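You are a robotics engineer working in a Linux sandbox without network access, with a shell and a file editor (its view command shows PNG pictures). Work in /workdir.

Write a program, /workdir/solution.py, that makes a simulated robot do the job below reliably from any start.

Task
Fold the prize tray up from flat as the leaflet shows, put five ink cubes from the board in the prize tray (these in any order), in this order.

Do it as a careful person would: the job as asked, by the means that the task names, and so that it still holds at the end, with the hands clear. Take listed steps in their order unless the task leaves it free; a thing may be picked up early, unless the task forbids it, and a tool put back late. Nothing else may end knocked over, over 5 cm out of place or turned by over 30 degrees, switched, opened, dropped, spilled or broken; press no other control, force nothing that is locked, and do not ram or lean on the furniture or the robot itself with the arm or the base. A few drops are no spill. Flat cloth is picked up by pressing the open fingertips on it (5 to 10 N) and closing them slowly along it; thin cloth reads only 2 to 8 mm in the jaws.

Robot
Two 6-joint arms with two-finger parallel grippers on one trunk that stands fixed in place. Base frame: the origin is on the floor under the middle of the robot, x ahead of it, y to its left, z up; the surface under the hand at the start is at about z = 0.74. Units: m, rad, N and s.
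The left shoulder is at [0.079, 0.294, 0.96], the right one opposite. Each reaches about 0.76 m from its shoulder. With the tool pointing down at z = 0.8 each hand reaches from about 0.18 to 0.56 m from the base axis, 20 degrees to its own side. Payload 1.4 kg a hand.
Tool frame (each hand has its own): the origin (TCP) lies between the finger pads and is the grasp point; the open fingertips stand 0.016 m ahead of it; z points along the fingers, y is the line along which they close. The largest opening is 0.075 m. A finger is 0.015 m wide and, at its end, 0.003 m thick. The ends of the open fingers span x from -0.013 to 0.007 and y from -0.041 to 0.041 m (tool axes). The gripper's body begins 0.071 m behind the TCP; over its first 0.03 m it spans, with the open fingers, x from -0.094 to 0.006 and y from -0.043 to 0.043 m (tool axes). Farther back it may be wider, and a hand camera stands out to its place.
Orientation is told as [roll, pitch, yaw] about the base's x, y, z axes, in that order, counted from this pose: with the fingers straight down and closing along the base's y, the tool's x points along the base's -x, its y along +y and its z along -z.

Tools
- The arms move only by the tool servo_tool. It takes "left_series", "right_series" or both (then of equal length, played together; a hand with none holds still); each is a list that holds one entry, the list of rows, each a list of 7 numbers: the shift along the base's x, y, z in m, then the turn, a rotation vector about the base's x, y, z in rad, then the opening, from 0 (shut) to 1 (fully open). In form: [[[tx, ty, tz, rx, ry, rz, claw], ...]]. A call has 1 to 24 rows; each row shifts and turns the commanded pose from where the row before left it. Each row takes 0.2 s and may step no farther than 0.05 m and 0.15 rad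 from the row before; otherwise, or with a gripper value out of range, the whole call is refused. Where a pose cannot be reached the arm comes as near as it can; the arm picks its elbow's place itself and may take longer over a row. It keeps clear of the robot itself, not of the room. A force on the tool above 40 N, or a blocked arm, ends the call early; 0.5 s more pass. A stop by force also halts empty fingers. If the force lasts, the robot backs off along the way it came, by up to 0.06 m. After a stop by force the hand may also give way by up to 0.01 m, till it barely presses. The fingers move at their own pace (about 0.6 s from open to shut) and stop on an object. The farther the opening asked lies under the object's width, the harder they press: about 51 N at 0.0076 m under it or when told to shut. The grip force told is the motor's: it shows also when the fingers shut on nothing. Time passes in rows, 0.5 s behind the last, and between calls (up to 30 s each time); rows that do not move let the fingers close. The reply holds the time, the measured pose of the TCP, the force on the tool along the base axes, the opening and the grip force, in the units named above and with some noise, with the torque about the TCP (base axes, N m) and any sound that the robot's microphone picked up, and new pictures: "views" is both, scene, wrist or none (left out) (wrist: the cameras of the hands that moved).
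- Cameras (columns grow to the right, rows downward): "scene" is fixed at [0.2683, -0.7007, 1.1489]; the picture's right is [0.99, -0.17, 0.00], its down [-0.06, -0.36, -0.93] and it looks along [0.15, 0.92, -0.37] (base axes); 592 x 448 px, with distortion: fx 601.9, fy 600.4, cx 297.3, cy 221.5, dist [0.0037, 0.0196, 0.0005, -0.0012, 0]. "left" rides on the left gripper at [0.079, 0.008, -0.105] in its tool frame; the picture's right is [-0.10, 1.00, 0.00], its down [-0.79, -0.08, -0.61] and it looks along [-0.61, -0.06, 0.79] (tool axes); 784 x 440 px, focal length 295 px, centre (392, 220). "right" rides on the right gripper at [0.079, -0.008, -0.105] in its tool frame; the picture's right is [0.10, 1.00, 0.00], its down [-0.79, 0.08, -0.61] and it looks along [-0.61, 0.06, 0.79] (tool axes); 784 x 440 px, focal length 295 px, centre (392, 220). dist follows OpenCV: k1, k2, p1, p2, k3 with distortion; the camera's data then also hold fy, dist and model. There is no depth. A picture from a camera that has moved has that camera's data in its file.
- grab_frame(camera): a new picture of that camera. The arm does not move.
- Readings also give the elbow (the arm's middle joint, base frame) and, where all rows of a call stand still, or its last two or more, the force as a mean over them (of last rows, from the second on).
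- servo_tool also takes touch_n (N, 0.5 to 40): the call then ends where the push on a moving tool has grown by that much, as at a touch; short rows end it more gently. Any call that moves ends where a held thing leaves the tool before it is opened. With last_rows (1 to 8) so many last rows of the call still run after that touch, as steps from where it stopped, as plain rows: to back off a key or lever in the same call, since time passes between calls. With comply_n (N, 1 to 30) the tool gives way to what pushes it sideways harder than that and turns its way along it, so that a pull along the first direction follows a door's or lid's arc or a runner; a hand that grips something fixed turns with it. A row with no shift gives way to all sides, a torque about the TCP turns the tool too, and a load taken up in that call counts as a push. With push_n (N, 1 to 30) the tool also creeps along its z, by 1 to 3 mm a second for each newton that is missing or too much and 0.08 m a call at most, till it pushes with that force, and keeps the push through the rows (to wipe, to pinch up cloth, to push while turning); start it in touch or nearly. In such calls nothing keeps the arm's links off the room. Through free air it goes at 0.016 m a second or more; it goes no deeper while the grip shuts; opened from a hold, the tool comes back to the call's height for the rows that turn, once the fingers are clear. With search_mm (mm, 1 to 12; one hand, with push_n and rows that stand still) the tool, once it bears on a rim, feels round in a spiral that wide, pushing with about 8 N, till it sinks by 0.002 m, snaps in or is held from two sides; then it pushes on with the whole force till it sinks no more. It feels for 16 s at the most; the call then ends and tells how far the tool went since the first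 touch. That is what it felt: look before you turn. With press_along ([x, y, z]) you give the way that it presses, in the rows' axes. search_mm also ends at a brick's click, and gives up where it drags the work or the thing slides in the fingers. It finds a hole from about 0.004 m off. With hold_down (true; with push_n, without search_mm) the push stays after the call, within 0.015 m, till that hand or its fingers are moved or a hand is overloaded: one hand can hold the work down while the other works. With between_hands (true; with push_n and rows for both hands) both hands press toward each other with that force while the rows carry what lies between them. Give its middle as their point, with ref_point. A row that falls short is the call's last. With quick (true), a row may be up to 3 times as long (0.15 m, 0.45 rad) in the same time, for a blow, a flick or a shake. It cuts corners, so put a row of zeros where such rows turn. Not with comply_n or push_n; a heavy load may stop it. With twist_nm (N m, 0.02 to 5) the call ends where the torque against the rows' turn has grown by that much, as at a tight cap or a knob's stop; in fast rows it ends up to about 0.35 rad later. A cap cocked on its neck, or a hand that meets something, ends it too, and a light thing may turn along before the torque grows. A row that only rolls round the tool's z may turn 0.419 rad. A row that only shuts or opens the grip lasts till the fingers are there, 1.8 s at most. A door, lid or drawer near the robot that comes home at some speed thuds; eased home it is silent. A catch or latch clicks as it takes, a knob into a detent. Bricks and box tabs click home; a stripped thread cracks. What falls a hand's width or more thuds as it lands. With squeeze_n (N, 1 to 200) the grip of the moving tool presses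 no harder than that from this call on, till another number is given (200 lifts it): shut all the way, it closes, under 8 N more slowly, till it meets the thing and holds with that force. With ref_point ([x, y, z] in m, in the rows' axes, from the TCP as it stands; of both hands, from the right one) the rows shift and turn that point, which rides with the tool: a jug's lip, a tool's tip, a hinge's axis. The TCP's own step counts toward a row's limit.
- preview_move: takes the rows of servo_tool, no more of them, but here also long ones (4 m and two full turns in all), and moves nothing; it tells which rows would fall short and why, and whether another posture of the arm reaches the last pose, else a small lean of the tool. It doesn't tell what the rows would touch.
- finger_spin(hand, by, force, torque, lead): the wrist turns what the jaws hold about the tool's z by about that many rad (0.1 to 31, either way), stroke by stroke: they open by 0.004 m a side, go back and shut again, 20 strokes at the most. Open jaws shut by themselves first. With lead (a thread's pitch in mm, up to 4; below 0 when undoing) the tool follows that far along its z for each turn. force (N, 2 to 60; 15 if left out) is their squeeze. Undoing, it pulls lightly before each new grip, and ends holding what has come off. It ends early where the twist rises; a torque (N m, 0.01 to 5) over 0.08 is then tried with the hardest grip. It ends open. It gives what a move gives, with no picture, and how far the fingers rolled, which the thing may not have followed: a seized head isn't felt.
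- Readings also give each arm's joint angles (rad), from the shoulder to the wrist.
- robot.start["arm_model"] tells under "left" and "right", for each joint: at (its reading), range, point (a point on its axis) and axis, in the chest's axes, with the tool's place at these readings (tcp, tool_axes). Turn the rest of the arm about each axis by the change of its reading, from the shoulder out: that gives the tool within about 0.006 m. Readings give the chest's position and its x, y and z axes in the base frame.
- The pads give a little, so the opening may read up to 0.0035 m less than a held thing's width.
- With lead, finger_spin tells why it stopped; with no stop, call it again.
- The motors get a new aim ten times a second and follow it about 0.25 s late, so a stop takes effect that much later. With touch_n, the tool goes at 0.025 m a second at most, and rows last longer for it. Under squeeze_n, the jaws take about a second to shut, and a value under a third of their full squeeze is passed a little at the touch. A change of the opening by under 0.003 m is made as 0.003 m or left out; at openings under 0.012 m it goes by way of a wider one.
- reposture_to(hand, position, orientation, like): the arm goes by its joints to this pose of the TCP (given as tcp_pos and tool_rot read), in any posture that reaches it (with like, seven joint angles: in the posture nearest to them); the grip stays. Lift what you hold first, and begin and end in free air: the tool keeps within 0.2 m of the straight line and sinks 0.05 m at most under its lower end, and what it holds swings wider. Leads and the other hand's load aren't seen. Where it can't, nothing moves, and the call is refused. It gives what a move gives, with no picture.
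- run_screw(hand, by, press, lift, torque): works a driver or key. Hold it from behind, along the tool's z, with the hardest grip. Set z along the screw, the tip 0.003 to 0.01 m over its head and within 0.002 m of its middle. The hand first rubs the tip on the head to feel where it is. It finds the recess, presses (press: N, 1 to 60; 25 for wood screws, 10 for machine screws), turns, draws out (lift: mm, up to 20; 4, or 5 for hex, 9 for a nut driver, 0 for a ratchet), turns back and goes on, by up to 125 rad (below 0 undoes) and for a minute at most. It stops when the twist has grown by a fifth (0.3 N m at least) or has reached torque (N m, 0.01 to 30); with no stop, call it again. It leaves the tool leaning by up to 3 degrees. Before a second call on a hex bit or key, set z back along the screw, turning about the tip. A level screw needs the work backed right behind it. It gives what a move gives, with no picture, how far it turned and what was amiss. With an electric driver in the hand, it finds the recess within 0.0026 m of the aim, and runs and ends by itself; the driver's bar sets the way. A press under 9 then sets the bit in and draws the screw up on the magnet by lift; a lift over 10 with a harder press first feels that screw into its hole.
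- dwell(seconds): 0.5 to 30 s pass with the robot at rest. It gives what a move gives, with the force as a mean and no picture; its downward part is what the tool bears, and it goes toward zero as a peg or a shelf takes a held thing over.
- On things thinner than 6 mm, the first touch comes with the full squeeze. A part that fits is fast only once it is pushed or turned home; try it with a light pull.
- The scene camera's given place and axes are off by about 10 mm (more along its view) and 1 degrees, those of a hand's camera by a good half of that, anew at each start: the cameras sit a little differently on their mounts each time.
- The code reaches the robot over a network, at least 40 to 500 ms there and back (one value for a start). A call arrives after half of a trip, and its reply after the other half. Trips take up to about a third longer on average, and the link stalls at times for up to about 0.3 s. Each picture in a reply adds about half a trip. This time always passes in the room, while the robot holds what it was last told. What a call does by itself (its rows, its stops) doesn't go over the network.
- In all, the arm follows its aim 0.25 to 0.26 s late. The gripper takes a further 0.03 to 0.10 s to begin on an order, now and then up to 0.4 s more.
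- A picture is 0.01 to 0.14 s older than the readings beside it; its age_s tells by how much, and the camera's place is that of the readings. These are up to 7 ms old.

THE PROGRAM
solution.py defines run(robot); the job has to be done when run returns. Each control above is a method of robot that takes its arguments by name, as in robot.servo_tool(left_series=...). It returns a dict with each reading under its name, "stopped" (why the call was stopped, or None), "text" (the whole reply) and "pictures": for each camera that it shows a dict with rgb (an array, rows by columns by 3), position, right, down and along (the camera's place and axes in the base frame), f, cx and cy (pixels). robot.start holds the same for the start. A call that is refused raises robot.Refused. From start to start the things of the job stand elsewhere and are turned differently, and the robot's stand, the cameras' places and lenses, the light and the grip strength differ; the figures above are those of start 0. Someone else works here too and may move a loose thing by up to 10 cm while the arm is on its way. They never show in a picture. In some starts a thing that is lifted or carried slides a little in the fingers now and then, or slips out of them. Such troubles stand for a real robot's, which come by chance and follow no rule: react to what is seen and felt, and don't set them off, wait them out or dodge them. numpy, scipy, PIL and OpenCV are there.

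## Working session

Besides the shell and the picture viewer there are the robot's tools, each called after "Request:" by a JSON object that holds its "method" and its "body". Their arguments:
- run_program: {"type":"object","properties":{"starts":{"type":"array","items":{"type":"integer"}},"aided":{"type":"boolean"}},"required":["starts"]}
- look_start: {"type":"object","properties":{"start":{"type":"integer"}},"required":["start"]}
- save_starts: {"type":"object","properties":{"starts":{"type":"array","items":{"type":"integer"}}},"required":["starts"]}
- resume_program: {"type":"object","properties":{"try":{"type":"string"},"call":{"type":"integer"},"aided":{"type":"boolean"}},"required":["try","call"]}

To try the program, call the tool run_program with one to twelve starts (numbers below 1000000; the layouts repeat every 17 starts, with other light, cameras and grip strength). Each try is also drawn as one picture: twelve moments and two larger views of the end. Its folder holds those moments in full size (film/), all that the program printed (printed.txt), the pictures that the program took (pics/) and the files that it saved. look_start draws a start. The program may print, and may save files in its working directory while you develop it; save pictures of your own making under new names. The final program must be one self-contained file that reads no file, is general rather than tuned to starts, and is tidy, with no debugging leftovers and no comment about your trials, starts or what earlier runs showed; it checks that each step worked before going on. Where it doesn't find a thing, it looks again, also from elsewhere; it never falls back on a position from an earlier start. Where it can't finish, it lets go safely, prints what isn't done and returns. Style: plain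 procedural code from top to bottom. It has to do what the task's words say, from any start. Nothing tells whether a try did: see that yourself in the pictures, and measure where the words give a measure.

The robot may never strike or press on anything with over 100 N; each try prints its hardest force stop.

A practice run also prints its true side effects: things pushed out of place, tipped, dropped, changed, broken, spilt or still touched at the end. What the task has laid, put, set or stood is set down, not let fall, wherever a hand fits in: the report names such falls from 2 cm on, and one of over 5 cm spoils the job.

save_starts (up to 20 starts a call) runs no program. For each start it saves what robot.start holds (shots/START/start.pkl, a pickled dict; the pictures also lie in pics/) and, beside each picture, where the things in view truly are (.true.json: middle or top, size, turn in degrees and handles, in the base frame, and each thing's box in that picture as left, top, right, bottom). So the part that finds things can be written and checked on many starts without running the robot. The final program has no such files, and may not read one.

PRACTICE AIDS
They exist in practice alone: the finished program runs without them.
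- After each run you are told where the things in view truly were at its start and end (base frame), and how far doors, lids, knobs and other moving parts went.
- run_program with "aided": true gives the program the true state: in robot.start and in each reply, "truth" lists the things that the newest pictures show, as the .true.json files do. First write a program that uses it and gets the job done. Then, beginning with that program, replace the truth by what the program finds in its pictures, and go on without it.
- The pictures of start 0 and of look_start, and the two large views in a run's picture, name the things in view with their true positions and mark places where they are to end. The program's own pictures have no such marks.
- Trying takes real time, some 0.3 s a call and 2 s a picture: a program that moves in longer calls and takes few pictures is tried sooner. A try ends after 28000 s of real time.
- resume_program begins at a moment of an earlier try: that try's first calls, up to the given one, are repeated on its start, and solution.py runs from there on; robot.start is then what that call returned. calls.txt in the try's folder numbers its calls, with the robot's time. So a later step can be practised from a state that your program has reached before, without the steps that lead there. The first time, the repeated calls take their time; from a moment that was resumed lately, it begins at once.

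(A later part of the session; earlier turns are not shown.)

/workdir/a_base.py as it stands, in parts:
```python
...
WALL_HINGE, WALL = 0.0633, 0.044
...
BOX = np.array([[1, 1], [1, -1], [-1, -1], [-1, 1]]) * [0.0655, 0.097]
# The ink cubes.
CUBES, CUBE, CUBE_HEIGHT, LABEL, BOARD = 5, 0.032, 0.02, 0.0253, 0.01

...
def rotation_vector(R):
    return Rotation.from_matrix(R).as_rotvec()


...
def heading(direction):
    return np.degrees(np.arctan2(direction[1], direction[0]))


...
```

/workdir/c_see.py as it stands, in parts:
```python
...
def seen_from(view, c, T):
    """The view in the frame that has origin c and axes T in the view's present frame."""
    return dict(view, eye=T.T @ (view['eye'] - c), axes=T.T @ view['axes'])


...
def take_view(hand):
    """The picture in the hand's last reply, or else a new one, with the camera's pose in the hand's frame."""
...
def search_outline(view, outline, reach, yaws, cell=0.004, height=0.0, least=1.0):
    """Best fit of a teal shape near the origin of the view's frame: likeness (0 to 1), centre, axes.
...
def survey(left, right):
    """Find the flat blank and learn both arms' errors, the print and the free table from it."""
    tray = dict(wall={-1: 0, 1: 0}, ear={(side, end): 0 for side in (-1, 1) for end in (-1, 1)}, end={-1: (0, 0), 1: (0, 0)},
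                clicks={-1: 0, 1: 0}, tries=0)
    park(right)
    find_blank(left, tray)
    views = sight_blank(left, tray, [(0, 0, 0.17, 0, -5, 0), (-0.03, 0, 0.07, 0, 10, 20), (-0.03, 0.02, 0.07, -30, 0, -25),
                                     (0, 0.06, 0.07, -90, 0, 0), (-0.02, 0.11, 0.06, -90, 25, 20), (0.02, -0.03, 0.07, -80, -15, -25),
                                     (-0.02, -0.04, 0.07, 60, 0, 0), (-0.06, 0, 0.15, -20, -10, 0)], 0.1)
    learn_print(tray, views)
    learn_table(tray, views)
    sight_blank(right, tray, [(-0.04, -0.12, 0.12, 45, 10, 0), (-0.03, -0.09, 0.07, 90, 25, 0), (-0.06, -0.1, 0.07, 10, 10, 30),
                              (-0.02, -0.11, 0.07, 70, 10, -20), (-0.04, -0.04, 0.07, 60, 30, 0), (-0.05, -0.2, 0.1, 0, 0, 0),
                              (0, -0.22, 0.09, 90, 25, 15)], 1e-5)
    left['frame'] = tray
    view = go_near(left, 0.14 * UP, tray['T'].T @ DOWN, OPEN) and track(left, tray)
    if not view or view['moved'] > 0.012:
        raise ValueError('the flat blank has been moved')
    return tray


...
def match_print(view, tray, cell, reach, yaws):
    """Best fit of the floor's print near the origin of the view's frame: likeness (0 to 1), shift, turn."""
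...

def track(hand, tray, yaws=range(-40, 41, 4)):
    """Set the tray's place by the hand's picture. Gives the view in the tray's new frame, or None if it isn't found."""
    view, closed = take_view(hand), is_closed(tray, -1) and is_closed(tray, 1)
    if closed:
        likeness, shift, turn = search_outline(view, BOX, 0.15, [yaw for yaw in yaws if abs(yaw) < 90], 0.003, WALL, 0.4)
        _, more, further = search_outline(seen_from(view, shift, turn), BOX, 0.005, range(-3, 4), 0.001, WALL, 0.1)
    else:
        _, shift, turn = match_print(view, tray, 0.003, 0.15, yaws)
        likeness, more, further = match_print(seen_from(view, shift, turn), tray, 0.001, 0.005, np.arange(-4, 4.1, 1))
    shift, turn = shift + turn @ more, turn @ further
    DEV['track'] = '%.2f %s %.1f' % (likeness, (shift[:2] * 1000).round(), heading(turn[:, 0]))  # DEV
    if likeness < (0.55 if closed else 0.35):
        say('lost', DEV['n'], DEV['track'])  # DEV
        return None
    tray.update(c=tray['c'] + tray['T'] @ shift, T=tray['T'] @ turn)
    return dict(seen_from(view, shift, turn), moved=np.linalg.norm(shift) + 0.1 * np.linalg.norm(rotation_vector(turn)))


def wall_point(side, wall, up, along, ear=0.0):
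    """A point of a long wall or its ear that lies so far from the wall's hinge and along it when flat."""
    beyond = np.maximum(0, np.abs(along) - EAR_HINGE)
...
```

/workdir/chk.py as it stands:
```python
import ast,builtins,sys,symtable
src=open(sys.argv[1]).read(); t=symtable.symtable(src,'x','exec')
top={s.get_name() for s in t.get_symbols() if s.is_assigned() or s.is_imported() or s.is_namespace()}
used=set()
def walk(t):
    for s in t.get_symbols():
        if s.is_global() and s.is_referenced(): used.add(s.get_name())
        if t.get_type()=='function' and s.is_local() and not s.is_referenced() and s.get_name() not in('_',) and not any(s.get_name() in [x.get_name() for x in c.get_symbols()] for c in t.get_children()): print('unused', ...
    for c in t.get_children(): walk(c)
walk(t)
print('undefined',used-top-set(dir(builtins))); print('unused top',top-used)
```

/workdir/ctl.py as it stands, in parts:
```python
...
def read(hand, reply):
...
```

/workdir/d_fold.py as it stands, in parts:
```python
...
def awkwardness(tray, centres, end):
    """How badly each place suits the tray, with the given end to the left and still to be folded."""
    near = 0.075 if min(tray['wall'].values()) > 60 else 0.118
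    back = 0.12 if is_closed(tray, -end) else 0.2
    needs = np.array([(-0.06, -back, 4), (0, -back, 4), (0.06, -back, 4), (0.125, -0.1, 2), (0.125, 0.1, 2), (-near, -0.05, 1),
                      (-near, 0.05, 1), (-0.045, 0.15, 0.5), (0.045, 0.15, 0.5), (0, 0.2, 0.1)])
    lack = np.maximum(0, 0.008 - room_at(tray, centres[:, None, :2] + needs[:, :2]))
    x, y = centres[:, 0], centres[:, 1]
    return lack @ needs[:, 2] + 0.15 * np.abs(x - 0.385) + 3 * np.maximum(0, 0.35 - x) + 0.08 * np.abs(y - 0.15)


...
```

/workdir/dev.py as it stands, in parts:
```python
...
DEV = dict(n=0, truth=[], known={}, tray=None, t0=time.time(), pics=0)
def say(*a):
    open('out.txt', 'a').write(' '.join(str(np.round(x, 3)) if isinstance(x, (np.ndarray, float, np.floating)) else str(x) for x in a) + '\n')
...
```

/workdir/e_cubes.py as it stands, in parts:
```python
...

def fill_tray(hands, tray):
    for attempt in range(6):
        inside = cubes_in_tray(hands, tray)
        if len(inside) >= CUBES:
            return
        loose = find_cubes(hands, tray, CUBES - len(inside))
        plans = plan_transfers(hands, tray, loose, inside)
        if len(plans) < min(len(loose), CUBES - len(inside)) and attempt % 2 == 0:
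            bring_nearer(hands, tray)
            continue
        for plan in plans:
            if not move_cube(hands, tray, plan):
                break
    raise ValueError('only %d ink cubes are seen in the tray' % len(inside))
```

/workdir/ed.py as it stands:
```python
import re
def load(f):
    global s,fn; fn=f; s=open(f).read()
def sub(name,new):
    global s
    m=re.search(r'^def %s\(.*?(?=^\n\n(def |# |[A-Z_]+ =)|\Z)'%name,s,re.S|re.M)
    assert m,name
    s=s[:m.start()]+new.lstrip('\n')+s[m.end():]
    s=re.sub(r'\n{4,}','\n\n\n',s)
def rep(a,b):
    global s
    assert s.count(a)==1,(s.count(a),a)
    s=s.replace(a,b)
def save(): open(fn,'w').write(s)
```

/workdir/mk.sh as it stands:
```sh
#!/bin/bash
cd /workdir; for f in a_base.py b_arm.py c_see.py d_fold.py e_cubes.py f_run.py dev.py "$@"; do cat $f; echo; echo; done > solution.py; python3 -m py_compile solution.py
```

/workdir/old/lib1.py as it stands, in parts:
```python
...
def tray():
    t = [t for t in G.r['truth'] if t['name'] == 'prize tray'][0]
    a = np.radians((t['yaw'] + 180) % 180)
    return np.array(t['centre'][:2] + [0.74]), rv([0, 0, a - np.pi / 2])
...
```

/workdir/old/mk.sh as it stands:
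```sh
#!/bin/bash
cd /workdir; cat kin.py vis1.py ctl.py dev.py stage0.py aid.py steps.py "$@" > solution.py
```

```bash
cd /workdir && cat > /tmp/e1.py <<'EOF'
exec(open('ed.py').read())
load('c_see.py')
sub('track','''
def track(hand, tray, yaws=range(-40, 41, 4)):
    """Set the tray's place by the hand's picture. Gives the view in the tray's new frame, or None if it isn't found."""
    view = take_view(hand)
    _, shift, turn = match_print(view, tray, 0.003, 0.15, yaws)
    likeness, more, further = match_print(seen_from(view, shift, turn), tray, 0.001, 0.005, np.arange(-4, 4.1, 1))
    found = likeness > (0.45 if tray['filling'] else 0.35)
    DEV['track'] = 'p%.2f' % likeness  # DEV
    if tray['filling'] and not found:  # the cubes hide the print, so go by the rim
        likeness, shift, turn = search_outline(view, BOX, 0.15, range(-40, 41, 4), 0.003, WALL, 0.4)
        _, more, further = search_outline(seen_from(view, shift, turn), BOX, 0.005, range(-3, 4), 0.001, WALL, 0.1)
        found = likeness > 0.6
    shift, turn = shift + turn @ more, turn @ further
    DEV['track'] += ' %.2f %s %.1f' % (likeness, (shift[:2] * 1000).round(), heading(turn[:, 0]))  # DEV
    if not found:
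        say('lost', DEV['n'], DEV['track'])  # DEV
        return None
    tray.update(c=tray['c'] + tray['T'] @ shift, T=tray['T'] @ turn)
    return dict(seen_from(view, shift, turn), moved=np.linalg.norm(shift) + 0.1 * np.linalg.norm(rotation_vector(turn)))
''')
rep("clicks={-1: 0, 1: 0}, tries=0)","clicks={-1: 0, 1: 0}, tries=0, filling=False)")
save()
load('d_fold.py')
rep('''    return lack @ needs[:, 2] + 0.15 * np.abs(x - 0.385) + 3 * np.maximum(0, 0.35 - x) + 0.08 * np.abs(y - 0.15)
''','''    out_of_reach = np.maximum(0, 0.35 - x) + np.maximum(0, np.hypot(x - 0.079, y + 0.294) - 0.66)
    return lack @ needs[:, 2] + 3 * out_of_reach + 0.15 * np.abs(x - 0.385) + 0.08 * np.abs(y - 0.15)
''')
save()
load('e_cubes.py')
rep('''def fill_tray(hands, tray):
    for attempt''','''def fill_tray(hands, tray):
    tray['filling'] = True
    for attempt''')
save()
load('a_base.py')
rep("CUBES, CUBE, CUBE_HEIGHT, LABEL, BOARD = 5, 0.032, 0.02, 0.0253, 0.01","CUBES, CUBE_HEIGHT, LABEL, BOARD = 5, 0.02, 0.0253, 0.01")
save()
EOF
python3 /tmp/e1.py; grep -l "^plan " runs/*/out.txt | tr '\n' ' '; echo; grep -h "held thing\|left the" runs/*/out.txt | grep " over \| lifted \| low " | cut -c1-220 | head -20
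```

```text
runs/060_start13/out.txt runs/060_start3/out.txt runs/061_start17/out.txt runs/061_start19/out.txt runs/061_start22/out.txt runs/061_start31/out.txt runs/061_start32/out.txt runs/062_start41/out.txt runs/062_start42/out.txt runs/062_start44/out.txt 
```

```bash
cd /workdir && for r in 061_start17 061_start19 061_start22 062_start41 062_start44 060_start3; do echo "## $r"; awk '/^plan /{f=1} f' runs/$r/out.txt | grep -E "^plan|over|lifted|gripped|opened|inside|DONE|CRASH|lost" | sed -E 's/ at [0-9,-]+ e [0-9,-]+//' | cut -c1-170 | head -32; done 2>&1 | head -120
```

```text
## 061_start17
plan left 0.28 12 [ 0.334 -0.073  0.032] 3.187 [ 0.024 -0.048  0.022] -0.863
827 gripped l F -2,2,1 w31.9 H-0  | 370,153,89 405,-149,30 405,-71,30 325,-71,30 325,-149,30 485,-110,30
828 lifted l F -1,1,-3 w31.9 H1  | 370,153,89 323,-71,85t1 405,-71,30 325,-149,30 485,-110,30 405,-149,30
829 over l F -3,3,-1 w31.9 H0  | 370,153,89 343,198,93 405,-71,30 325,-149,30 485,-110,30 405,-149,30
835 opened l F -2,0,2 w41.8 H0  | 370,153,89 346,202,22 405,-71,30 325,-149,30 485,-110,30 405,-149,30
plan left 0.226 12 [ 0.413 -0.073  0.032] -3.726 [-0.024 -0.048  0.022] -0.863
842 gripped l F -4,4,1 w31.5 H0  | 370,153,89 346,202,22 405,-72,30 325,-149,30 485,-110,30 405,-149,30
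843 lifted l F -1,2,-3 w31.5 H1  | 370,153,89 346,202,22 404,-71,79t1 325,-149,30 485,-110,30 405,-149,30
844 over l F -4,2,-0 w31.5 H0  | 370,153,89 346,202,22 403,197,86 325,-149,30 485,-110,30 405,-149,30
851 opened l F 1,-0,-1 w41.8 H-0  | 370,153,89 346,202,22 393,200,22 325,-149,30 485,-110,30 405,-149,30
plan left 0.222 22 [ 0.333 -0.153  0.031] -5.192 [0.024 0.    0.022] -0.863
858 gripped l F -2,4,2 w31.9 H-0  | 370,153,89 346,202,22 393,200,22 325,-149,30 485,-110,30 405,-149,30
859 lifted l F -1,1,-3 w31.9 H1  | 370,153,89 346,202,22 393,200,22 325,-148,84 405,-149,30 485,-110,30
860 over l F -5,3,-1 w31.9 H0  | 370,153,89 346,202,22 393,200,22 347,153,91t1 405,-149,30 485,-110,30
867 opened l F 2,-1,2 w41.8 H1  | 371,153,89 346,202,22 393,200,22 350,155,22 405,-149,30 485,-110,30
plan right 0.188 22 [ 0.413 -0.15   0.032] 1.939 [-0.024  0.     0.022] 71.137
875 gripped r F 0,0,1 w31.9   | 371,153,89 346,202,22 393,200,22 350,155,22 405,-149,30 485,-110,30
876 lifted r F -1,0,-2 w31.9   | 371,153,89 346,202,22 393,200,22 350,155,22 406,-149,85 485,-110,30
877 over r F 4,6,-0 w31.9   | 371,153,89 346,202,22 393,200,22 350,155,22 402,154,90 485,-110,30
lost 877 0.27 [ 4. -4.] -3.0
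885 opened r F 1,-1,2 w41.8   | 371,153,89 346,202,22 393,200,22 350,155,22 403,-149,30 485,-110,30
inside 0.51 [-2.  0.] 0.0 [[26.0, 48.0, 23.0]]
inside 0.59 [2. 2.] 0.0 [[26.0, 48.0, 23.0], [-22.0, 50.0, 22.0], [-17.0, 3.0, 23.0]]
inside 0.45 [-2. -2.] 0.0 [[26.0, 48.0, 23.0], [-22.0, 50.0, 22.0], [-17.0, 3.0, 23.0]]
plan right 0.194 22 [ 0.411 -0.151  0.032] 1.661 [0.024 0.    0.022] 71.137
898 gripped r F -2,-2,0 w31.9   | 371,153,89 346,202,22 393,200,22 350,155,22 403,-149,30 485,-110,30
899 lifted r F 0,1,-2 w31.9   | 371,153,89 346,202,22 393,200,22 350,155,22 403,-148,87 485,-110,30
900 over r F -5,-7,-1 w31.9   | 371,153,89 346,202,22 393,200,22 350,155,22 393,155,87t1 485,-110,30
lost 900 0.29 [5. 5.] -3.0
908 opened r F -1,0,1 w41.8   | 371,153,89 346,202,22 393,200,22 350,155,22 402,-151,30 485,-110,30
inside 0.52 [2. 0.] 0.0 [[-25.0, -47.0, 23.0]]
inside 0.58 [-2. -3.] 0.0 [[-25.0, -47.0, 23.0], [18.0, -2.0, 23.0], [23.0, -49.0, 22.0]]
## 061_start19
plan left 0.175 30 [ 0.397 -0.172  0.029] -78.358 [-0.024 -0.048  0.022] 0.828
896 gripped l F -2,3,1 w31.8 H-0  | 377,142,90 546,-113,30 466,-123,30 391,-172,30 476,-201,30 556,-190,30
897 lifted l F 1,-3,-2 w31.8 H0  | 377,142,90 391,-171,88t1 466,-123,30 556,-190,30 476,-201,30 546,-113,30
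898 over l F -4,2,-0 w31.8 H0  | 377,142,90 397,191,96 466,-123,30 556,-190,30 476,-201,30 546,-113,30
903 opened l F 2,-2,3 w41.9 H1  | 377,142,90 397,191,22 466,-123,30 556,-190,30 476,-201,30 546,-113,30
plan right 0.175 30 [ 0.474 -0.122  0.026] 9.587 [ 0.024 -0.048  0.022] 90.828
911 gripped r F -1,-1,2 w31.8   | 377,142,90 397,191,22 466,-123,30 556,-190,30 476,-201,30 546,-113,30
912 lifted r F -2,-0,-4 w31.8   | 377,142,90 397,191,22 465,-122,89t1 556,-190,30 476,-201,30 546,-113,30
913 over r F 4,7,0 w31.8   | 377,142,90 397,191,22 351,194,91 556,-190,30 476,-201,30 546,-113,30
lost 913 0.30 [   7. -108.] 7.0
921 opened r F -0,-0,4 w41.7   | 377,142,90 397,191,22 464,-124,30 556,-190,30 476,-201,30 546,-113,30
inside 0.51 [ 0. -2.] 0.0 [[23.0, 49.0, 25.0]]
inside 0.63 [1. 2.] 0.0 [[23.0, 49.0, 25.0]]
inside 0.47 [-1. -1.] 0.0 [[23.0, 49.0, 25.0]]
plan right 0.175 30 [ 0.469 -0.123  0.028] 9.748 [-0.024  0.048  0.022] 90.828
935 gripped r F -1,-1,1 w31.8   | 377,142,90 397,191,22 463,-122,30 556,-190,30 476,-201,30 546,-113,30
936 lifted r F -0,0,-2 w31.8   | 377,142,90 397,191,22 461,-123,89t1 556,-190,30 476,-201,30 546,-113,30
937 over r F -5,-6,-0 w31.8   | 377,142,90 397,191,22 351,189,90 556,-190,30 476,-201,30 546,-113,30
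lost 937 0.31 [4. 6.] -1.0
946 opened r F 1,-0,2 w41.9   | 377,142,90 397,191,22 461,-122,30 556,-190,30 476,-201,30 546,-113,30
inside 0.57 [0. 1.] 0.0 [[-22.0, -49.0, 23.0]]
inside 0.62 [-2. -1.] 0.0 [[-22.0, -49.0, 23.0]]
inside 0.45 [2. 1.] 0.0 [[-22.0, -49.0, 23.0]]
plan right 0.175 30 [ 0.469 -0.122  0.025] 9.069 [ 0.024 -0.048  0.022] 90.828
960 gripped r F -1,-0,1 w31.8   | 377,142,90 397,191,22 461,-121,30 556,-190,30 476,-201,30 546,-113,30
961 lifted r F -0,-1,-3 w31.8   | 377,142,90 397,191,22 462,-119,88 556,-190,30 476,-201,30 546,-113,30
962 over r F 5,7,0 w31.8   | 377,142,90 397,191,22 347,191,91 556,-190,30 476,-201,30 546,-113,30
lost 962 0.31 [-4. -5.] 1.0
971 opened r F 2,-0,-0 w41.9   | 377,142,90 397,191,22 462,-121,30 556,-190,30 476,-201,30 546,-113,30
inside 0.53 [-1. -1.] 0.0 [[23.0, 48.0, 24.0]]
inside 0.60 [2. 2.] 0.0 [[23.0, 48.0, 24.0]]
inside 0.48 [-3. -2.] 0.0 [[23.0, 48.0, 24.0]]
## 061_start22
plan left 0.28 12 [ 0.307 -0.122  0.035] -0.057 [ 0.024 -0.048  0.022] -0.75
543 gripped l F 0,-1,2 w31.9 H1  | 399,139,89 399,-125,30 319,-119,30 315,-198,30 395,-202,30 477,-168,30
544 lifted l F -1,1,-2 w31.9 H0  | 399,139,89 318,-121,90t1 315,-198,30 395,-202,30 477,-168,30 399,-125,30
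545 over l F -3,2,-1 w31.9 H1  | 399,139,89 372,184,93 315,-198,30 395,-202,30 477,-168,30 399,-125,30
552 opened l F 0,-0,0 w41.8 H0  | 399,139,89 375,187,22 315,-198,30 395,-202,30 477,-168,30 399,-125,30
plan left 0.222 22 [ 0.386 -0.125  0.035] -6.793 [-0.024 -0.048  0.022] -0.75
559 gripped l F -3,6,1 w31.9 H-0  | 399,139,89 375,187,22 315,-198,30 395,-202,30 477,-168,30 399,-125,30
560 lifted l F 2,-3,-2 w31.9 H0  | 399,139,89 375,187,22 400,-124,85 315,-198,30 395,-202,30 477,-168,30
561 over l F -4,2,0 w31.9 H0  | 399,139,89 375,187,22 433,183,92 315,-198,30 395,-202,30 477,-168,30
568 opened l F -1,1,-1 w41.8 H1  | 399,139,89 375,187,22 422,188,22 315,-198,30 395,-202,30 477,-168,30
plan right 0.222 22 [ 0.382 -0.201  0.036] -0.791 [0.024 0.    0.022] 89.25
574 gripped r F 1,0,2 w31.9   | 399,139,89 375,187,22 422,188,22 315,-198,30 396,-202,30 477,-168,30
575 lifted r F 3,0,-2 w31.9   | 399,139,89 375,187,22 422,188,22 397,-202,87t1 315,-198,30 477,-168,30
576 over r F 5,8,-0 w31.9   | 399,139,89 375,187,22 422,188,22 375,142,85t1 315,-198,30 477,-168,30
584 opened r F -0,-1,-1 w41.8   | 399,139,89 375,187,22 422,188,22 396,-202,30 316,-198,30 477,-168,30
inside 0.55 [ 2. 53.] -1.0 [[-25.0, -50.0, 23.0]]
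inside 0.64 [-2.  1.] 0.0 [[-25.0, -50.0, 23.0], [23.0, -49.0, 23.0]]
inside 0.43 [ 0. -2.] 0.0 [[-25.0, -50.0, 23.0], [23.0, -49.0, 23.0]]
plan right 0.222 22 [ 0.383 -0.201  0.036] -1.308 [0.024 0.    0.022] 89.25
599 gripped r F 0,0,2 w31.9   | 399,139,89 375,187,22 422,188,22 397,-205,30 316,-198,30 477,-168,30
600 lifted r F -1,1,-5 w31.9   | 399,139,89 375,187,22 422,188,22 397,-204,88 316,-198,30 477,-168,30
601 over r F 1,2,0 w31.9   | 399,139,89 375,187,22 422,188,22 375,143,87t1 316,-198,30 477,-168,30
609 opened r F 3,1,-1 w41.8   | 399,139,89 375,187,22 422,188,22 392,-204,30 316,-198,30 477,-168,30
inside 0.50 [ 5. 54.] -3.0 [[-25.0, -50.0, 23.0]]
inside 0.64 [-2.  0.] 0.0 [[-25.0, -50.0, 23.0], [22.0, -49.0, 23.0]]
inside 0.45 [-1.  0.] 0.0 [[-25.0, -50.0, 23.0], [22.0, -49.0, 23.0]]
plan right 0.222 22 [ 0.379 -0.202  0.036] -0.497 [0.024 0.    0.022] 89.25
624 gripped r F -1,-1,2 w31.9   | 399,139,89 375,187,22 422,188,22 393,-206,30 316,-198,30 477,-168,30
625 lifted r F -0,-1,-4 w31.9   | 399,139,89 375,187,22 422,188,22 393,-205,88 316,-198,30 477,-168,30
626 over r F 5,7,-0 w31.9   | 399,139,89 375,187,22 422,188,22 377,142,88 316,-198,30 477,-168,30
633 opened r F 0,0,0 w41.8   | 399,139,89 375,187,22 422,188,22 390,-206,30 316,-198,30 477,-168,30
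inside 0.53 [ 2. 52.] -1.0 [[-25.0, -50.0, 23.0]]
## 062_start41
plan left 0.28 12 [ 0.413 -0.068  0.032] -76.212 [-0.024 -0.048  0.022] 0.353
704 gripped l F 4,-5,1 w31.8 H0  | 396,151,90 424,-69,30 486,-90,30 438,-143,30 586,-77,30 515,-129,30
705 lifted l F 0,-1,-3 w31.8 H1  | 396,151,90 422,-66,84 486,-90,30 438,-143,30 586,-77,30 515,-129,30
706 over l F -5,2,-1 w31.8 H1  | 396,151,90 411,197,91t1 486,-90,30 438,-143,30 586,-77,30 515,-129,30
712 opened l F 1,0,1 w41.8 H1  | 396,151,90 416,199,22 486,-90,30 438,-143,30 586,-77,30 515,-129,30
plan left 0.175 30 [ 0.427 -0.142  0.031] -84.761 [ 0.024 -0.048  0.022] 0.353
719 gripped l F -0,0,2 w31.8 H1  | 396,151,90 416,199,22 440,-143,30 486,-90,30 586,-77,30 515,-129,30
720 lifted l F -2,0,-4 w31.8 H0  | 396,151,90 416,199,22 438,-140,81t2 486,-90,30 586,-77,30 515,-129,30
721 over l F -4,1,-1 w31.8 H1  | 396,151,90 416,199,22 368,195,87t1 486,-90,30 586,-77,30 515,-129,30
728 opened l F -1,0,-0 w41.8 H0  | 396,151,90 416,199,22 377,201,22 486,-90,30 586,-77,30 515,-129,30
plan left 0.175 30 [ 0.474 -0.089  0.032] 3.214 [-0.024  0.     0.022] 0.353
735 gripped l F -4,6,1 w31.8 H-0  | 396,151,90 416,199,22 377,201,22 486,-88,30 515,-129,30 586,-77,30
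736 lifted l F -6,6,-3 w31.8 H0  | 396,151,90 416,199,22 377,201,22 486,-87,89 515,-129,30 586,-77,30
737 over l F -3,2,-1 w31.8 H-0  | 396,151,90 416,199,22 377,201,22 431,151,93t1 515,-129,30 586,-77,30
743 opened l F -0,0,-0 w41.8 H0  | 396,151,90 416,199,22 377,201,22 421,152,22 515,-129,30 586,-77,30
plan right 0.21 22 [ 0.504 -0.127  0.031] 12.812 [0.024 0.    0.022] 90.353
749 gripped r F 1,-0,1 w31.8   | 396,151,90 416,199,22 377,201,22 421,152,22 515,-130,30 586,-77,30
750 lifted r F -2,-1,-1 w31.8   | 396,151,90 416,199,22 377,201,22 421,152,22 515,-128,86t1 586,-77,30
751 over r F 7,9,0 w31.8   | 396,151,90 416,199,22 377,201,22 421,152,22 376,152,93t1 586,-77,30
758 opened r F -2,-2,1 w41.8   | 396,151,90 416,199,22 377,201,22 421,152,22 369,155,22 586,-77,30
```

```bash
cd /workdir && ./mk.sh && python3 chk.py solution.py
```

```text
unused gravity_torques centres
unused gravity_torques weights
unused genexpr .0
unused travel opening
unused genexpr .0
unused genexpr .0
unused find_mount trim
unused take_view finger
unused genexpr .0
unused misfit x
unused genexpr .0
unused genexpr s
unused genexpr .0
unused genexpr .0
unused genexpr .0
unused genexpr .0
unused genexpr .0
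unused genexpr .0
unused leave roll
unused lift_flap push
unused ear_way wall
unused genexpr .0
unused genexpr .0
unused tuck tray
unused genexpr .0
unused genexpr .0
unused genexpr .0
unused genexpr .0
unused genexpr .0
unused genexpr .0
unused lies_in tray
unused find_cubes tray
unused genexpr .0
unused genexpr .0
unused genexpr .0
unused genexpr .0
unused genexpr .0
unused genexpr .0
unused genexpr .0
unused genexpr .0
unused genexpr .0
unused genexpr .0
unused log R
unused genexpr .0
unused keep view
unused compare a
unused genexpr .0
undefined set()
unused top {'collections', 'resume', 'run'}
```

Request:
{"method": "run_program", "body": {"starts": [57,62,52,58], "aided": true}}

```text
start 57: the program ran to its end; ended at 1299 s after 637 calls; force stops 4, the hardest at 40 N; side effects: pz board was pushed out of place; picture: runs/070_start57/film.png
truly, at the start (base frame, m): prize tray middle [0.453, 0.238, 0.741], turned -83.0 degrees; ink cube middle [0.393, -0.052, 0.76], turned -89.0 degrees; prize tray inside top [0.457, 0.239, 0.742], turned -83.0 degrees; ink cube middle [0.474, -0.014, 0.76], turned -87.0 degrees; ink cube middle [0.313, -0.05, 0.76], turned -96.0 degrees; ink cube middle [0.394, 0.026, 0.76], turned -95.0 degrees; ink cube middle [0.314, 0.028, 0.76], turned -88.0 degrees; prize tray front wall middle [0.368, 0.228, 0.741], turned to 0.0 degrees (shut 90.0, open 0.0); folded yellow t-shirt middle [0.4, -0.565, 0.771], turned -89.0 degrees; prize tray left front ear middle [0.355, 0.348, 0.741], turned to 0.0 degrees (shut 90.0, open 0.0); folded yellow t-shirt middle [0.41, -0.56, 0.75], turned -91.0 degrees; prize tray right front ear middle [0.384, 0.108, 0.741], turned to 0.0 degrees (shut 90.0, open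 0.0); leaf-stamped t-shirt middle [0.448, -0.256, 0.77], its own corners (two of the hem, then the upper outer ends) [[0.467, -0.208, 0.742], [0.462, -0.273, 0.741], [0.465, -0.34, 0.741], [0.409, -0.194, 0.741]], the middle of its top edge [0.437, -0.309, 0.767], 21% lying open; prize tray left outer wall middle [0.439, 0.355, 0.741], turned to 0.0 degrees (shut 90.0, open 0.0); prize tray left wall top middle [0.436, 0.379, 0.741], turned to 0.0 degrees (shut 90.0, open 0.0); prize tray left inner wall middle [0.433, 0.403, 0.741], turned to 0.0 degrees (shut 90.0, open 0.0)
truly, at the end (base frame, m): prize tray middle [0.397, 0.191, 0.741], turned 90.0 degrees; ink cube middle [0.37, 0.242, 0.752], turned 0.0 degrees; prize tray inside top [0.393, 0.191, 0.742], turned 90.0 degrees; ink cube middle [0.417, 0.242, 0.752], turned 90.0 degrees; ink cube middle [0.375, 0.194, 0.752], turned 0.0 degrees; ink cube middle [0.417, 0.196, 0.752], turned 0.0 degrees; ink cube middle [0.418, 0.149, 0.752], turned -89.0 degrees; prize tray right wall top middle [0.396, 0.284, 0.785], turned to 88.5 degrees (shut 90.0, open 0.0); prize tray right outer wall middle [0.396, 0.287, 0.763], turned to 89.4 degrees (shut 90.0, open 0.0); prize tray right inner wall middle [0.396, 0.281, 0.764], turned to 90.6 degrees (shut 90.0, open 0.0); folded yellow t-shirt middle [0.4, -0.565, 0.771], turned -89.0 degrees; leaf-stamped t-shirt middle [0.448, -0.256, 0.77], its own corners (two of the hem, then the upper outer ends) [[0.467, -0.208, 0.742], [0.462, -0.273, 0.741], [0.465, -0.34, 0.741], [0.409, -0.193, 0.741]], the middle of its top edge [0.437, -0.309, 0.766], 21% lying open; folded yellow t-shirt middle [0.41, -0.56, 0.75], turned -91.0 degrees; prize tray back wall middle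 [0.333, 0.19, 0.763], turned to 90.5 degrees (shut 90.0, open 0.0); prize tray front wall middle [0.46, 0.191, 0.763], turned to 90.2 degrees (shut 90.0, open 0.0); prize tray left wall top middle [0.397, 0.097, 0.785], turned to 88.2 degrees (shut 90.0, open 0.0)
truly, parts that move: prize tray front wall turns from 90 (shut) to 0 (open) degrees: 0 at the start, 0 to 139 on the way, 90.2 at the end; prize tray left front ear turns from 90 (shut) to 0 (open) degrees: 0 at the start, -4 to 150.1 on the way, 89.6 at the end; prize tray right front ear turns from 90 (shut) to 0 (open) degrees: 0 at the start, -4 to 145.4 on the way, 89.6 at the end; prize tray left outer wall turns from 90 (shut) to 0 (open) degrees: 0 at the start, -0.3 to 93.5 on the way, 89.4 at the end; prize tray left wall top turns from 90 (shut) to 0 (open) degrees: 0 at the start, -0.8 to 112.7 on the way, 88.2 at the end; prize tray left inner wall turns from 90 (shut) to 0 (open) degrees: 0 at the start, -0.5 to 108.2 on the way, 90.8 at the end; prize tray back wall turns from 90 (shut) to 0 (open) degrees: 0 at the start, 0 to 144.9 on the way, 90.5 at the end; prize tray right outer wall turns from 90 (shut) to 0 (open) degrees: -0 at the start, -0.6 to 90.4 on the way, 89.4 at the end
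The tray is folded and latched, and the five ink cubes are in it.

start 62: the program ran to its end; ended at 4028 s after 1285 calls; force stops 1, the hardest at 40 N; side effects: none; picture: runs/070_start62/film.png
truly, at the start (base frame, m): prize tray middle [0.392, 0.31, 0.741], turned 60.0 degrees; ink cube middle [0.38, 0.046, 0.76], turned -103.0 degrees; prize tray inside top [0.389, 0.312, 0.742], turned 60.0 degrees; ink cube middle [0.368, -0.031, 0.76], turned -97.0 degrees; ink cube middle [0.289, -0.018, 0.76], turned -104.0 degrees; ink cube middle [0.453, -0.005, 0.76], turned -95.0 degrees; ink cube middle [0.301, 0.059, 0.76], turned -96.0 degrees; prize tray left back ear middle [0.259, 0.248, 0.741], turned to 0.0 degrees (shut 90.0, open 0.0); prize tray left outer wall middle [0.333, 0.208, 0.741], turned to 0.0 degrees (shut 90.0, open 0.0); prize tray left wall top middle [0.32, 0.187, 0.741], turned to 0.0 degrees (shut 90.0, open 0.0); prize tray left inner wall middle [0.308, 0.166, 0.741], turned to 0.0 degrees (shut 90.0, open 0.0); prize tray back wall middle [0.319, 0.353, 0.741], turned to 0.0 degrees (shut 90.0, open 0.0); prize tray left front ear middle [0.404, 0.163, 0.741], turned to 0.0 degrees (shut 90.0, open 0.0); folded yellow t-shirt middle [0.4, -0.565, 0.771], turned -89.0 degrees; prize tray front wall middle [0.466, 0.266, 0.741], turned to 0.0 degrees (shut 90.0, open 0.0); leaf-stamped t-shirt middle [0.448, -0.256, 0.77], its own corners (two of the hem, then the upper outer ends) [[0.467, -0.208, 0.742], [0.462, -0.273, 0.741], [0.465, -0.34, 0.741], [0.409, -0.194, 0.741]], the middle of its top edge [0.437, -0.309, 0.767], 21% lying open
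truly, at the end (base frame, m): prize tray middle [0.383, 0.224, 0.741], turned -90.0 degrees; ink cube middle [0.406, 0.275, 0.752], turned 2.0 degrees; prize tray inside top [0.387, 0.224, 0.742], turned -90.0 degrees; ink cube middle [0.354, 0.276, 0.752], turned 1.0 degrees; ink cube middle [0.407, 0.228, 0.752], turned -89.0 degrees; ink cube middle [0.362, 0.227, 0.752], turned -89.0 degrees; ink cube middle [0.404, 0.18, 0.752], turned -89.0 degrees; prize tray left wall top middle [0.382, 0.318, 0.785], turned to 86.2 degrees (shut 90.0, open 0.0); prize tray left outer wall middle [0.382, 0.32, 0.763], turned to 89.4 degrees (shut 90.0, open 0.0); prize tray front wall middle [0.32, 0.223, 0.763], turned to 90.4 degrees (shut 90.0, open 0.0); folded yellow t-shirt middle [0.4, -0.565, 0.771], turned -89.0 degrees; leaf-stamped t-shirt middle [0.448, -0.256, 0.77], its own corners (two of the hem, then the upper outer ends) [[0.467, -0.208, 0.742], [0.462, -0.273, 0.741], [0.465, -0.34, 0.741], [0.409, -0.194, 0.741]], the middle of its top edge [0.437, -0.309, 0.767], 21% lying open; folded yellow t-shirt middle [0.41, -0.56, 0.75], turned -91.0 degrees; prize tray back wall middle [0.447, 0.224, 0.763], turned to 90.4 degrees (shut 90.0, open 0.0); prize tray right wall top middle [0.384, 0.13, 0.785], turned to 89.4 degrees (shut 90.0, open 0.0); prize tray right inner wall middle [0.384, 0.133, 0.763], turned to 89.7 degrees (shut 90.0, open 0.0)
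truly, parts that move: prize tray left back ear turns from 90 (shut) to 0 (open) degrees: 0 at the start, -3.3 to 147.8 on the way, 89.6 at the end; prize tray left outer wall turns from 90 (shut) to 0 (open) degrees: 0 at the start, -0.2 to 90.5 on the way, 89.4 at the end; prize tray left wall top turns from 90 (shut) to 0 (open) degrees: 0 at the start, -1.2 to 88 on the way, 86.2 at the end; prize tray left inner wall turns from 90 (shut) to 0 (open) degrees: 0 at the start, 0 to 116.5 on the way, 92.8 at the end; prize tray back wall turns from 90 (shut) to 0 (open) degrees: 0 at the start, 0 to 138.9 on the way, 90.4 at the end; prize tray left front ear turns from 90 (shut) to 0 (open) degrees: 0 at the start, -18.3 to 152.6 on the way, 89.6 at the end; prize tray front wall turns from 90 (shut) to 0 (open) degrees: 0 at the start, 0 to 145.6 on the way, 90.4 at the end; prize tray right outer wall turns from 90 (shut) to 0 (open) degrees: 0 at the start, -0.2 to 89.7 on the way, 89.4 at the end
Trying again, as only 4 ink cubes are seen in the tray.
Trying again, as only 4 ink cubes are seen in the tray.
Trying again, as only 4 ink cubes are seen in the tray.
Trying again, as only 4 ink cubes are seen in the tray.
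Trying again, as only 4 ink cubes are seen in the tray.
The tray is folded, but not all of the ink cubes are in it: only 4 ink cubes are seen in the tray.

start 52: the program ran to its end; ended at 1448 s after 765 calls; force stops 0; side effects: none; picture: runs/070_start52/film.png
truly, at the start (base frame, m): prize tray middle [0.468, 0.127, 0.741], turned -110.0 degrees; ink cube middle [0.38, -0.225, 0.76], turned -102.0 degrees; prize tray inside top [0.471, 0.126, 0.742], turned -110.0 degrees; ink cube middle [0.469, -0.158, 0.76], turned -101.0 degrees; ink cube middle [0.39, -0.147, 0.76], turned -94.0 degrees; ink cube middle [0.544, -0.207, 0.76], turned -93.0 degrees; ink cube middle [0.459, -0.235, 0.76], turned -95.0 degrees; board middle [0.464, -0.196, 0.745], turned -97.0 degrees; prize tray right front ear middle [0.347, 0.042, 0.741], turned to 0.0 degrees (shut 90.0, open 0.0); prize tray right inner wall middle [0.411, -0.029, 0.741], turned to 0.0 degrees (shut 90.0, open 0.0); prize tray right wall top middle [0.419, -0.006, 0.741], turned to 0.0 degrees (shut 90.0, open 0.0); prize tray front wall middle [0.387, 0.157, 0.741], turned to 0.0 degrees (shut 90.0, open 0.0); prize tray right outer wall middle [0.428, 0.017, 0.741], turned to 0.0 degrees (shut 90.0, open 0.0); prize tray right back ear middle [0.506, -0.015, 0.741], turned to 0.0 degrees (shut 90.0, open 0.0); prize tray left front ear middle [0.43, 0.27, 0.741], turned to 0.0 degrees (shut 90.0, open 0.0); prize tray back wall middle [0.548, 0.098, 0.741], turned to 0.0 degrees (shut 90.0, open 0.0)
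truly, at the end (base frame, m): prize tray middle [0.391, 0.094, 0.741], turned 91.0 degrees; ink cube middle [0.411, 0.145, 0.752], turned 0.0 degrees; prize tray inside top [0.387, 0.094, 0.742], turned 91.0 degrees; ink cube middle [0.363, 0.144, 0.752], turned 0.0 degrees; ink cube middle [0.413, 0.097, 0.752], turned 1.0 degrees; ink cube middle [0.365, 0.095, 0.752], turned 2.0 degrees; ink cube middle [0.412, 0.052, 0.752], turned 3.0 degrees; prize tray right wall top middle [0.389, 0.188, 0.785], turned to 88.3 degrees (shut 90.0, open 0.0); prize tray right outer wall middle [0.389, 0.19, 0.763], turned to 89.4 degrees (shut 90.0, open 0.0); prize tray right inner wall middle [0.389, 0.185, 0.764], turned to 91.9 degrees (shut 90.0, open 0.0); leaf-stamped t-shirt middle [0.548, -0.456, 0.77], its own corners (two of the hem, then the upper outer ends) [[0.567, -0.408, 0.742], [0.562, -0.473, 0.741], [0.565, -0.54, 0.741], [0.509, -0.394, 0.741]], the middle of its top edge [0.537, -0.509, 0.767], 21% lying open; board middle [0.464, -0.196, 0.745], turned -97.0 degrees; prize tray back wall middle [0.327, 0.093, 0.763], turned to 89.4 degrees (shut 90.0, open 0.0); prize tray front wall middle [0.454, 0.096, 0.763], turned to 90.6 degrees (shut 90.0, open 0.0); prize tray left wall top middle [0.393, 0.0, 0.785], turned to 91.4 degrees (shut 90.0, open 0.0); prize tray left inner wall middle [0.393, 0.003, 0.763], turned to 87.7 degrees (shut 90.0, open 0.0)
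truly, parts that move: prize tray right front ear turns from 90 (shut) to 0 (open) degrees: 0 at the start, -9 to 148.7 on the way, 89.6 at the end; prize tray right inner wall turns from 90 (shut) to 0 (open) degrees: 0 at the start, -0.1 to 106.8 on the way, 91.9 at the end; prize tray right wall top turns from 90 (shut) to 0 (open) degrees: 0 at the start, -3.5 to 113.5 on the way, 88.3 at the end; prize tray front wall turns from 90 (shut) to 0 (open) degrees: 0 at the start, 0 to 141.8 on the way, 90.6 at the end; prize tray right outer wall turns from 90 (shut) to 0 (open) degrees: 0 at the start, -0.3 to 90.5 on the way, 89.4 at the end; prize tray right back ear turns from 90 (shut) to 0 (open) degrees: 0 at the start, -22 to 156.3 on the way, 89.6 at the end; prize tray left front ear turns from 90 (shut) to 0 (open) degrees: 0 at the start, -9 to 152.7 on the way, 89.6 at the end; prize tray back wall turns from 90 (shut) to 0 (open) degrees: 0 at the start, 0 to 147.1 on the way, 89.4 at the end
The tray is folded and latched, and the five ink cubes are in it.

start 58: the program ran to its end; ended at 364 s after 119 calls; force stops 0; side effects: none; picture: runs/070_start58/film.png
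truly, at the start (base frame, m): prize tray middle [0.531, 0.178, 0.741], turned -90.0 degrees; ink cube middle [0.51, -0.101, 0.76], turned -91.0 degrees; prize tray inside top [0.535, 0.178, 0.742], turned -90.0 degrees; ink cube middle [0.514, -0.023, 0.76], turned -97.0 degrees; ink cube middle [0.43, -0.097, 0.76], turned -98.0 degrees; ink cube middle [0.434, -0.019, 0.76], turned -90.0 degrees; ink cube middle [0.592, -0.065, 0.76], turned -89.0 degrees; folded yellow t-shirt middle [0.5, -0.615, 0.771], turned -89.0 degrees; folded yellow t-shirt middle [0.51, -0.611, 0.75], turned -91.0 degrees; prize tray front wall middle [0.445, 0.178, 0.741], turned to 0.0 degrees (shut 90.0, open 0.0); prize tray right front ear middle [0.447, 0.057, 0.741], turned to 0.0 degrees (shut 90.0, open 0.0); leaf-stamped t-shirt middle [0.548, -0.306, 0.77], its own corners (two of the hem, then the upper outer ends) [[0.567, -0.258, 0.742], [0.562, -0.323, 0.741], [0.565, -0.39, 0.741], [0.509, -0.244, 0.741]], the middle of its top edge [0.537, -0.359, 0.767], 21% lying open; prize tray left front ear middle [0.447, 0.299, 0.741], turned to 0.0 degrees (shut 90.0, open 0.0); prize tray right outer wall middle [0.531, 0.06, 0.741], turned to -0.0 degrees (shut 90.0, open 0.0); prize tray right wall top middle [0.531, 0.035, 0.741], turned to -0.0 degrees (shut 90.0, open 0.0); prize tray right inner wall middle [0.531, 0.011, 0.741], turned to -0.0 degrees (shut 90.0, open 0.0)
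truly, at the end (base frame, m): prize tray middle [0.531, 0.178, 0.741], turned -90.0 degrees; ink cube middle [0.51, -0.101, 0.76], turned -91.0 degrees; prize tray inside top [0.535, 0.178, 0.742], turned -90.0 degrees; ink cube middle [0.514, -0.023, 0.76], turned -97.0 degrees; ink cube middle [0.43, -0.097, 0.76], turned -98.0 degrees; ink cube middle [0.434, -0.019, 0.76], turned -90.0 degrees; ink cube middle [0.592, -0.065, 0.76], turned -89.0 degrees; prize tray left front ear middle [0.447, 0.299, 0.741], turned to 0.0 degrees (shut 90.0, open 0.0); prize tray left inner wall middle [0.531, 0.344, 0.741], turned to 0.0 degrees (shut 90.0, open 0.0); prize tray left wall top middle [0.531, 0.32, 0.741], turned to 0.0 degrees (shut 90.0, open 0.0); leaf-stamped t-shirt middle [0.548, -0.306, 0.77], its own corners (two of the hem, then the upper outer ends) [[0.567, -0.258, 0.742], [0.562, -0.323, 0.741], [0.565, -0.39, 0.741], [0.509, -0.244, 0.741]], the middle of its top edge [0.537, -0.359, 0.767], 21% lying open; prize tray left outer wall middle [0.531, 0.296, 0.741], turned to 0.0 degrees (shut 90.0, open 0.0); prize tray front wall middle [0.445, 0.178, 0.741], turned to 0.0 degrees (shut 90.0, open 0.0); folded yellow t-shirt middle [0.5, -0.615, 0.771], turned -89.0 degrees; folded yellow t-shirt middle [0.51, -0.611, 0.75], turned -91.0 degrees; prize tray left back ear middle [0.615, 0.299, 0.741], turned to 0.0 degrees (shut 90.0, open 0.0)
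truly, parts that move: prize tray front wall turns from 90 (shut) to 0 (open) degrees: 0 at the start, 0 to 0 on the way, 0 at the end; prize tray right front ear turns from 90 (shut) to 0 (open) degrees: 0 at the start, 0 to 0 on the way, 0 at the end; prize tray left front ear turns from 90 (shut) to 0 (open) degrees: 0 at the start, 0 to 0 on the way, 0 at the end; prize tray right outer wall turns from 90 (shut) to 0 (open) degrees: -0 at the start, -0 to -0 on the way, -0 at the end; prize tray right wall top turns from 90 (shut) to 0 (open) degrees: -0 at the start, -0 to -0 on the way, -0 at the end; prize tray right inner wall turns from 90 (shut) to 0 (open) degrees: -0 at the start, -0 to -0 on the way, -0 at the end; prize tray left outer wall turns from 90 (shut) to 0 (open) degrees: 0 at the start, 0 to 0 on the way, 0 at the end; prize tray left wall top turns from 90 (shut) to 0 (open) degrees: 0 at the start, 0 to 0 on the way, 0 at the end
Trying again, as the views of the flat blank do not agree.
Trying again, as the views of the flat blank do not agree.
Trying again, as the views of the flat blank do not agree.
Trying again, as the views of the flat blank do not agree.
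Trying again, as the views of the flat blank do not agree.
The tray is not folded and the ink cubes are not in it: the views of the flat blank do not agree.
```

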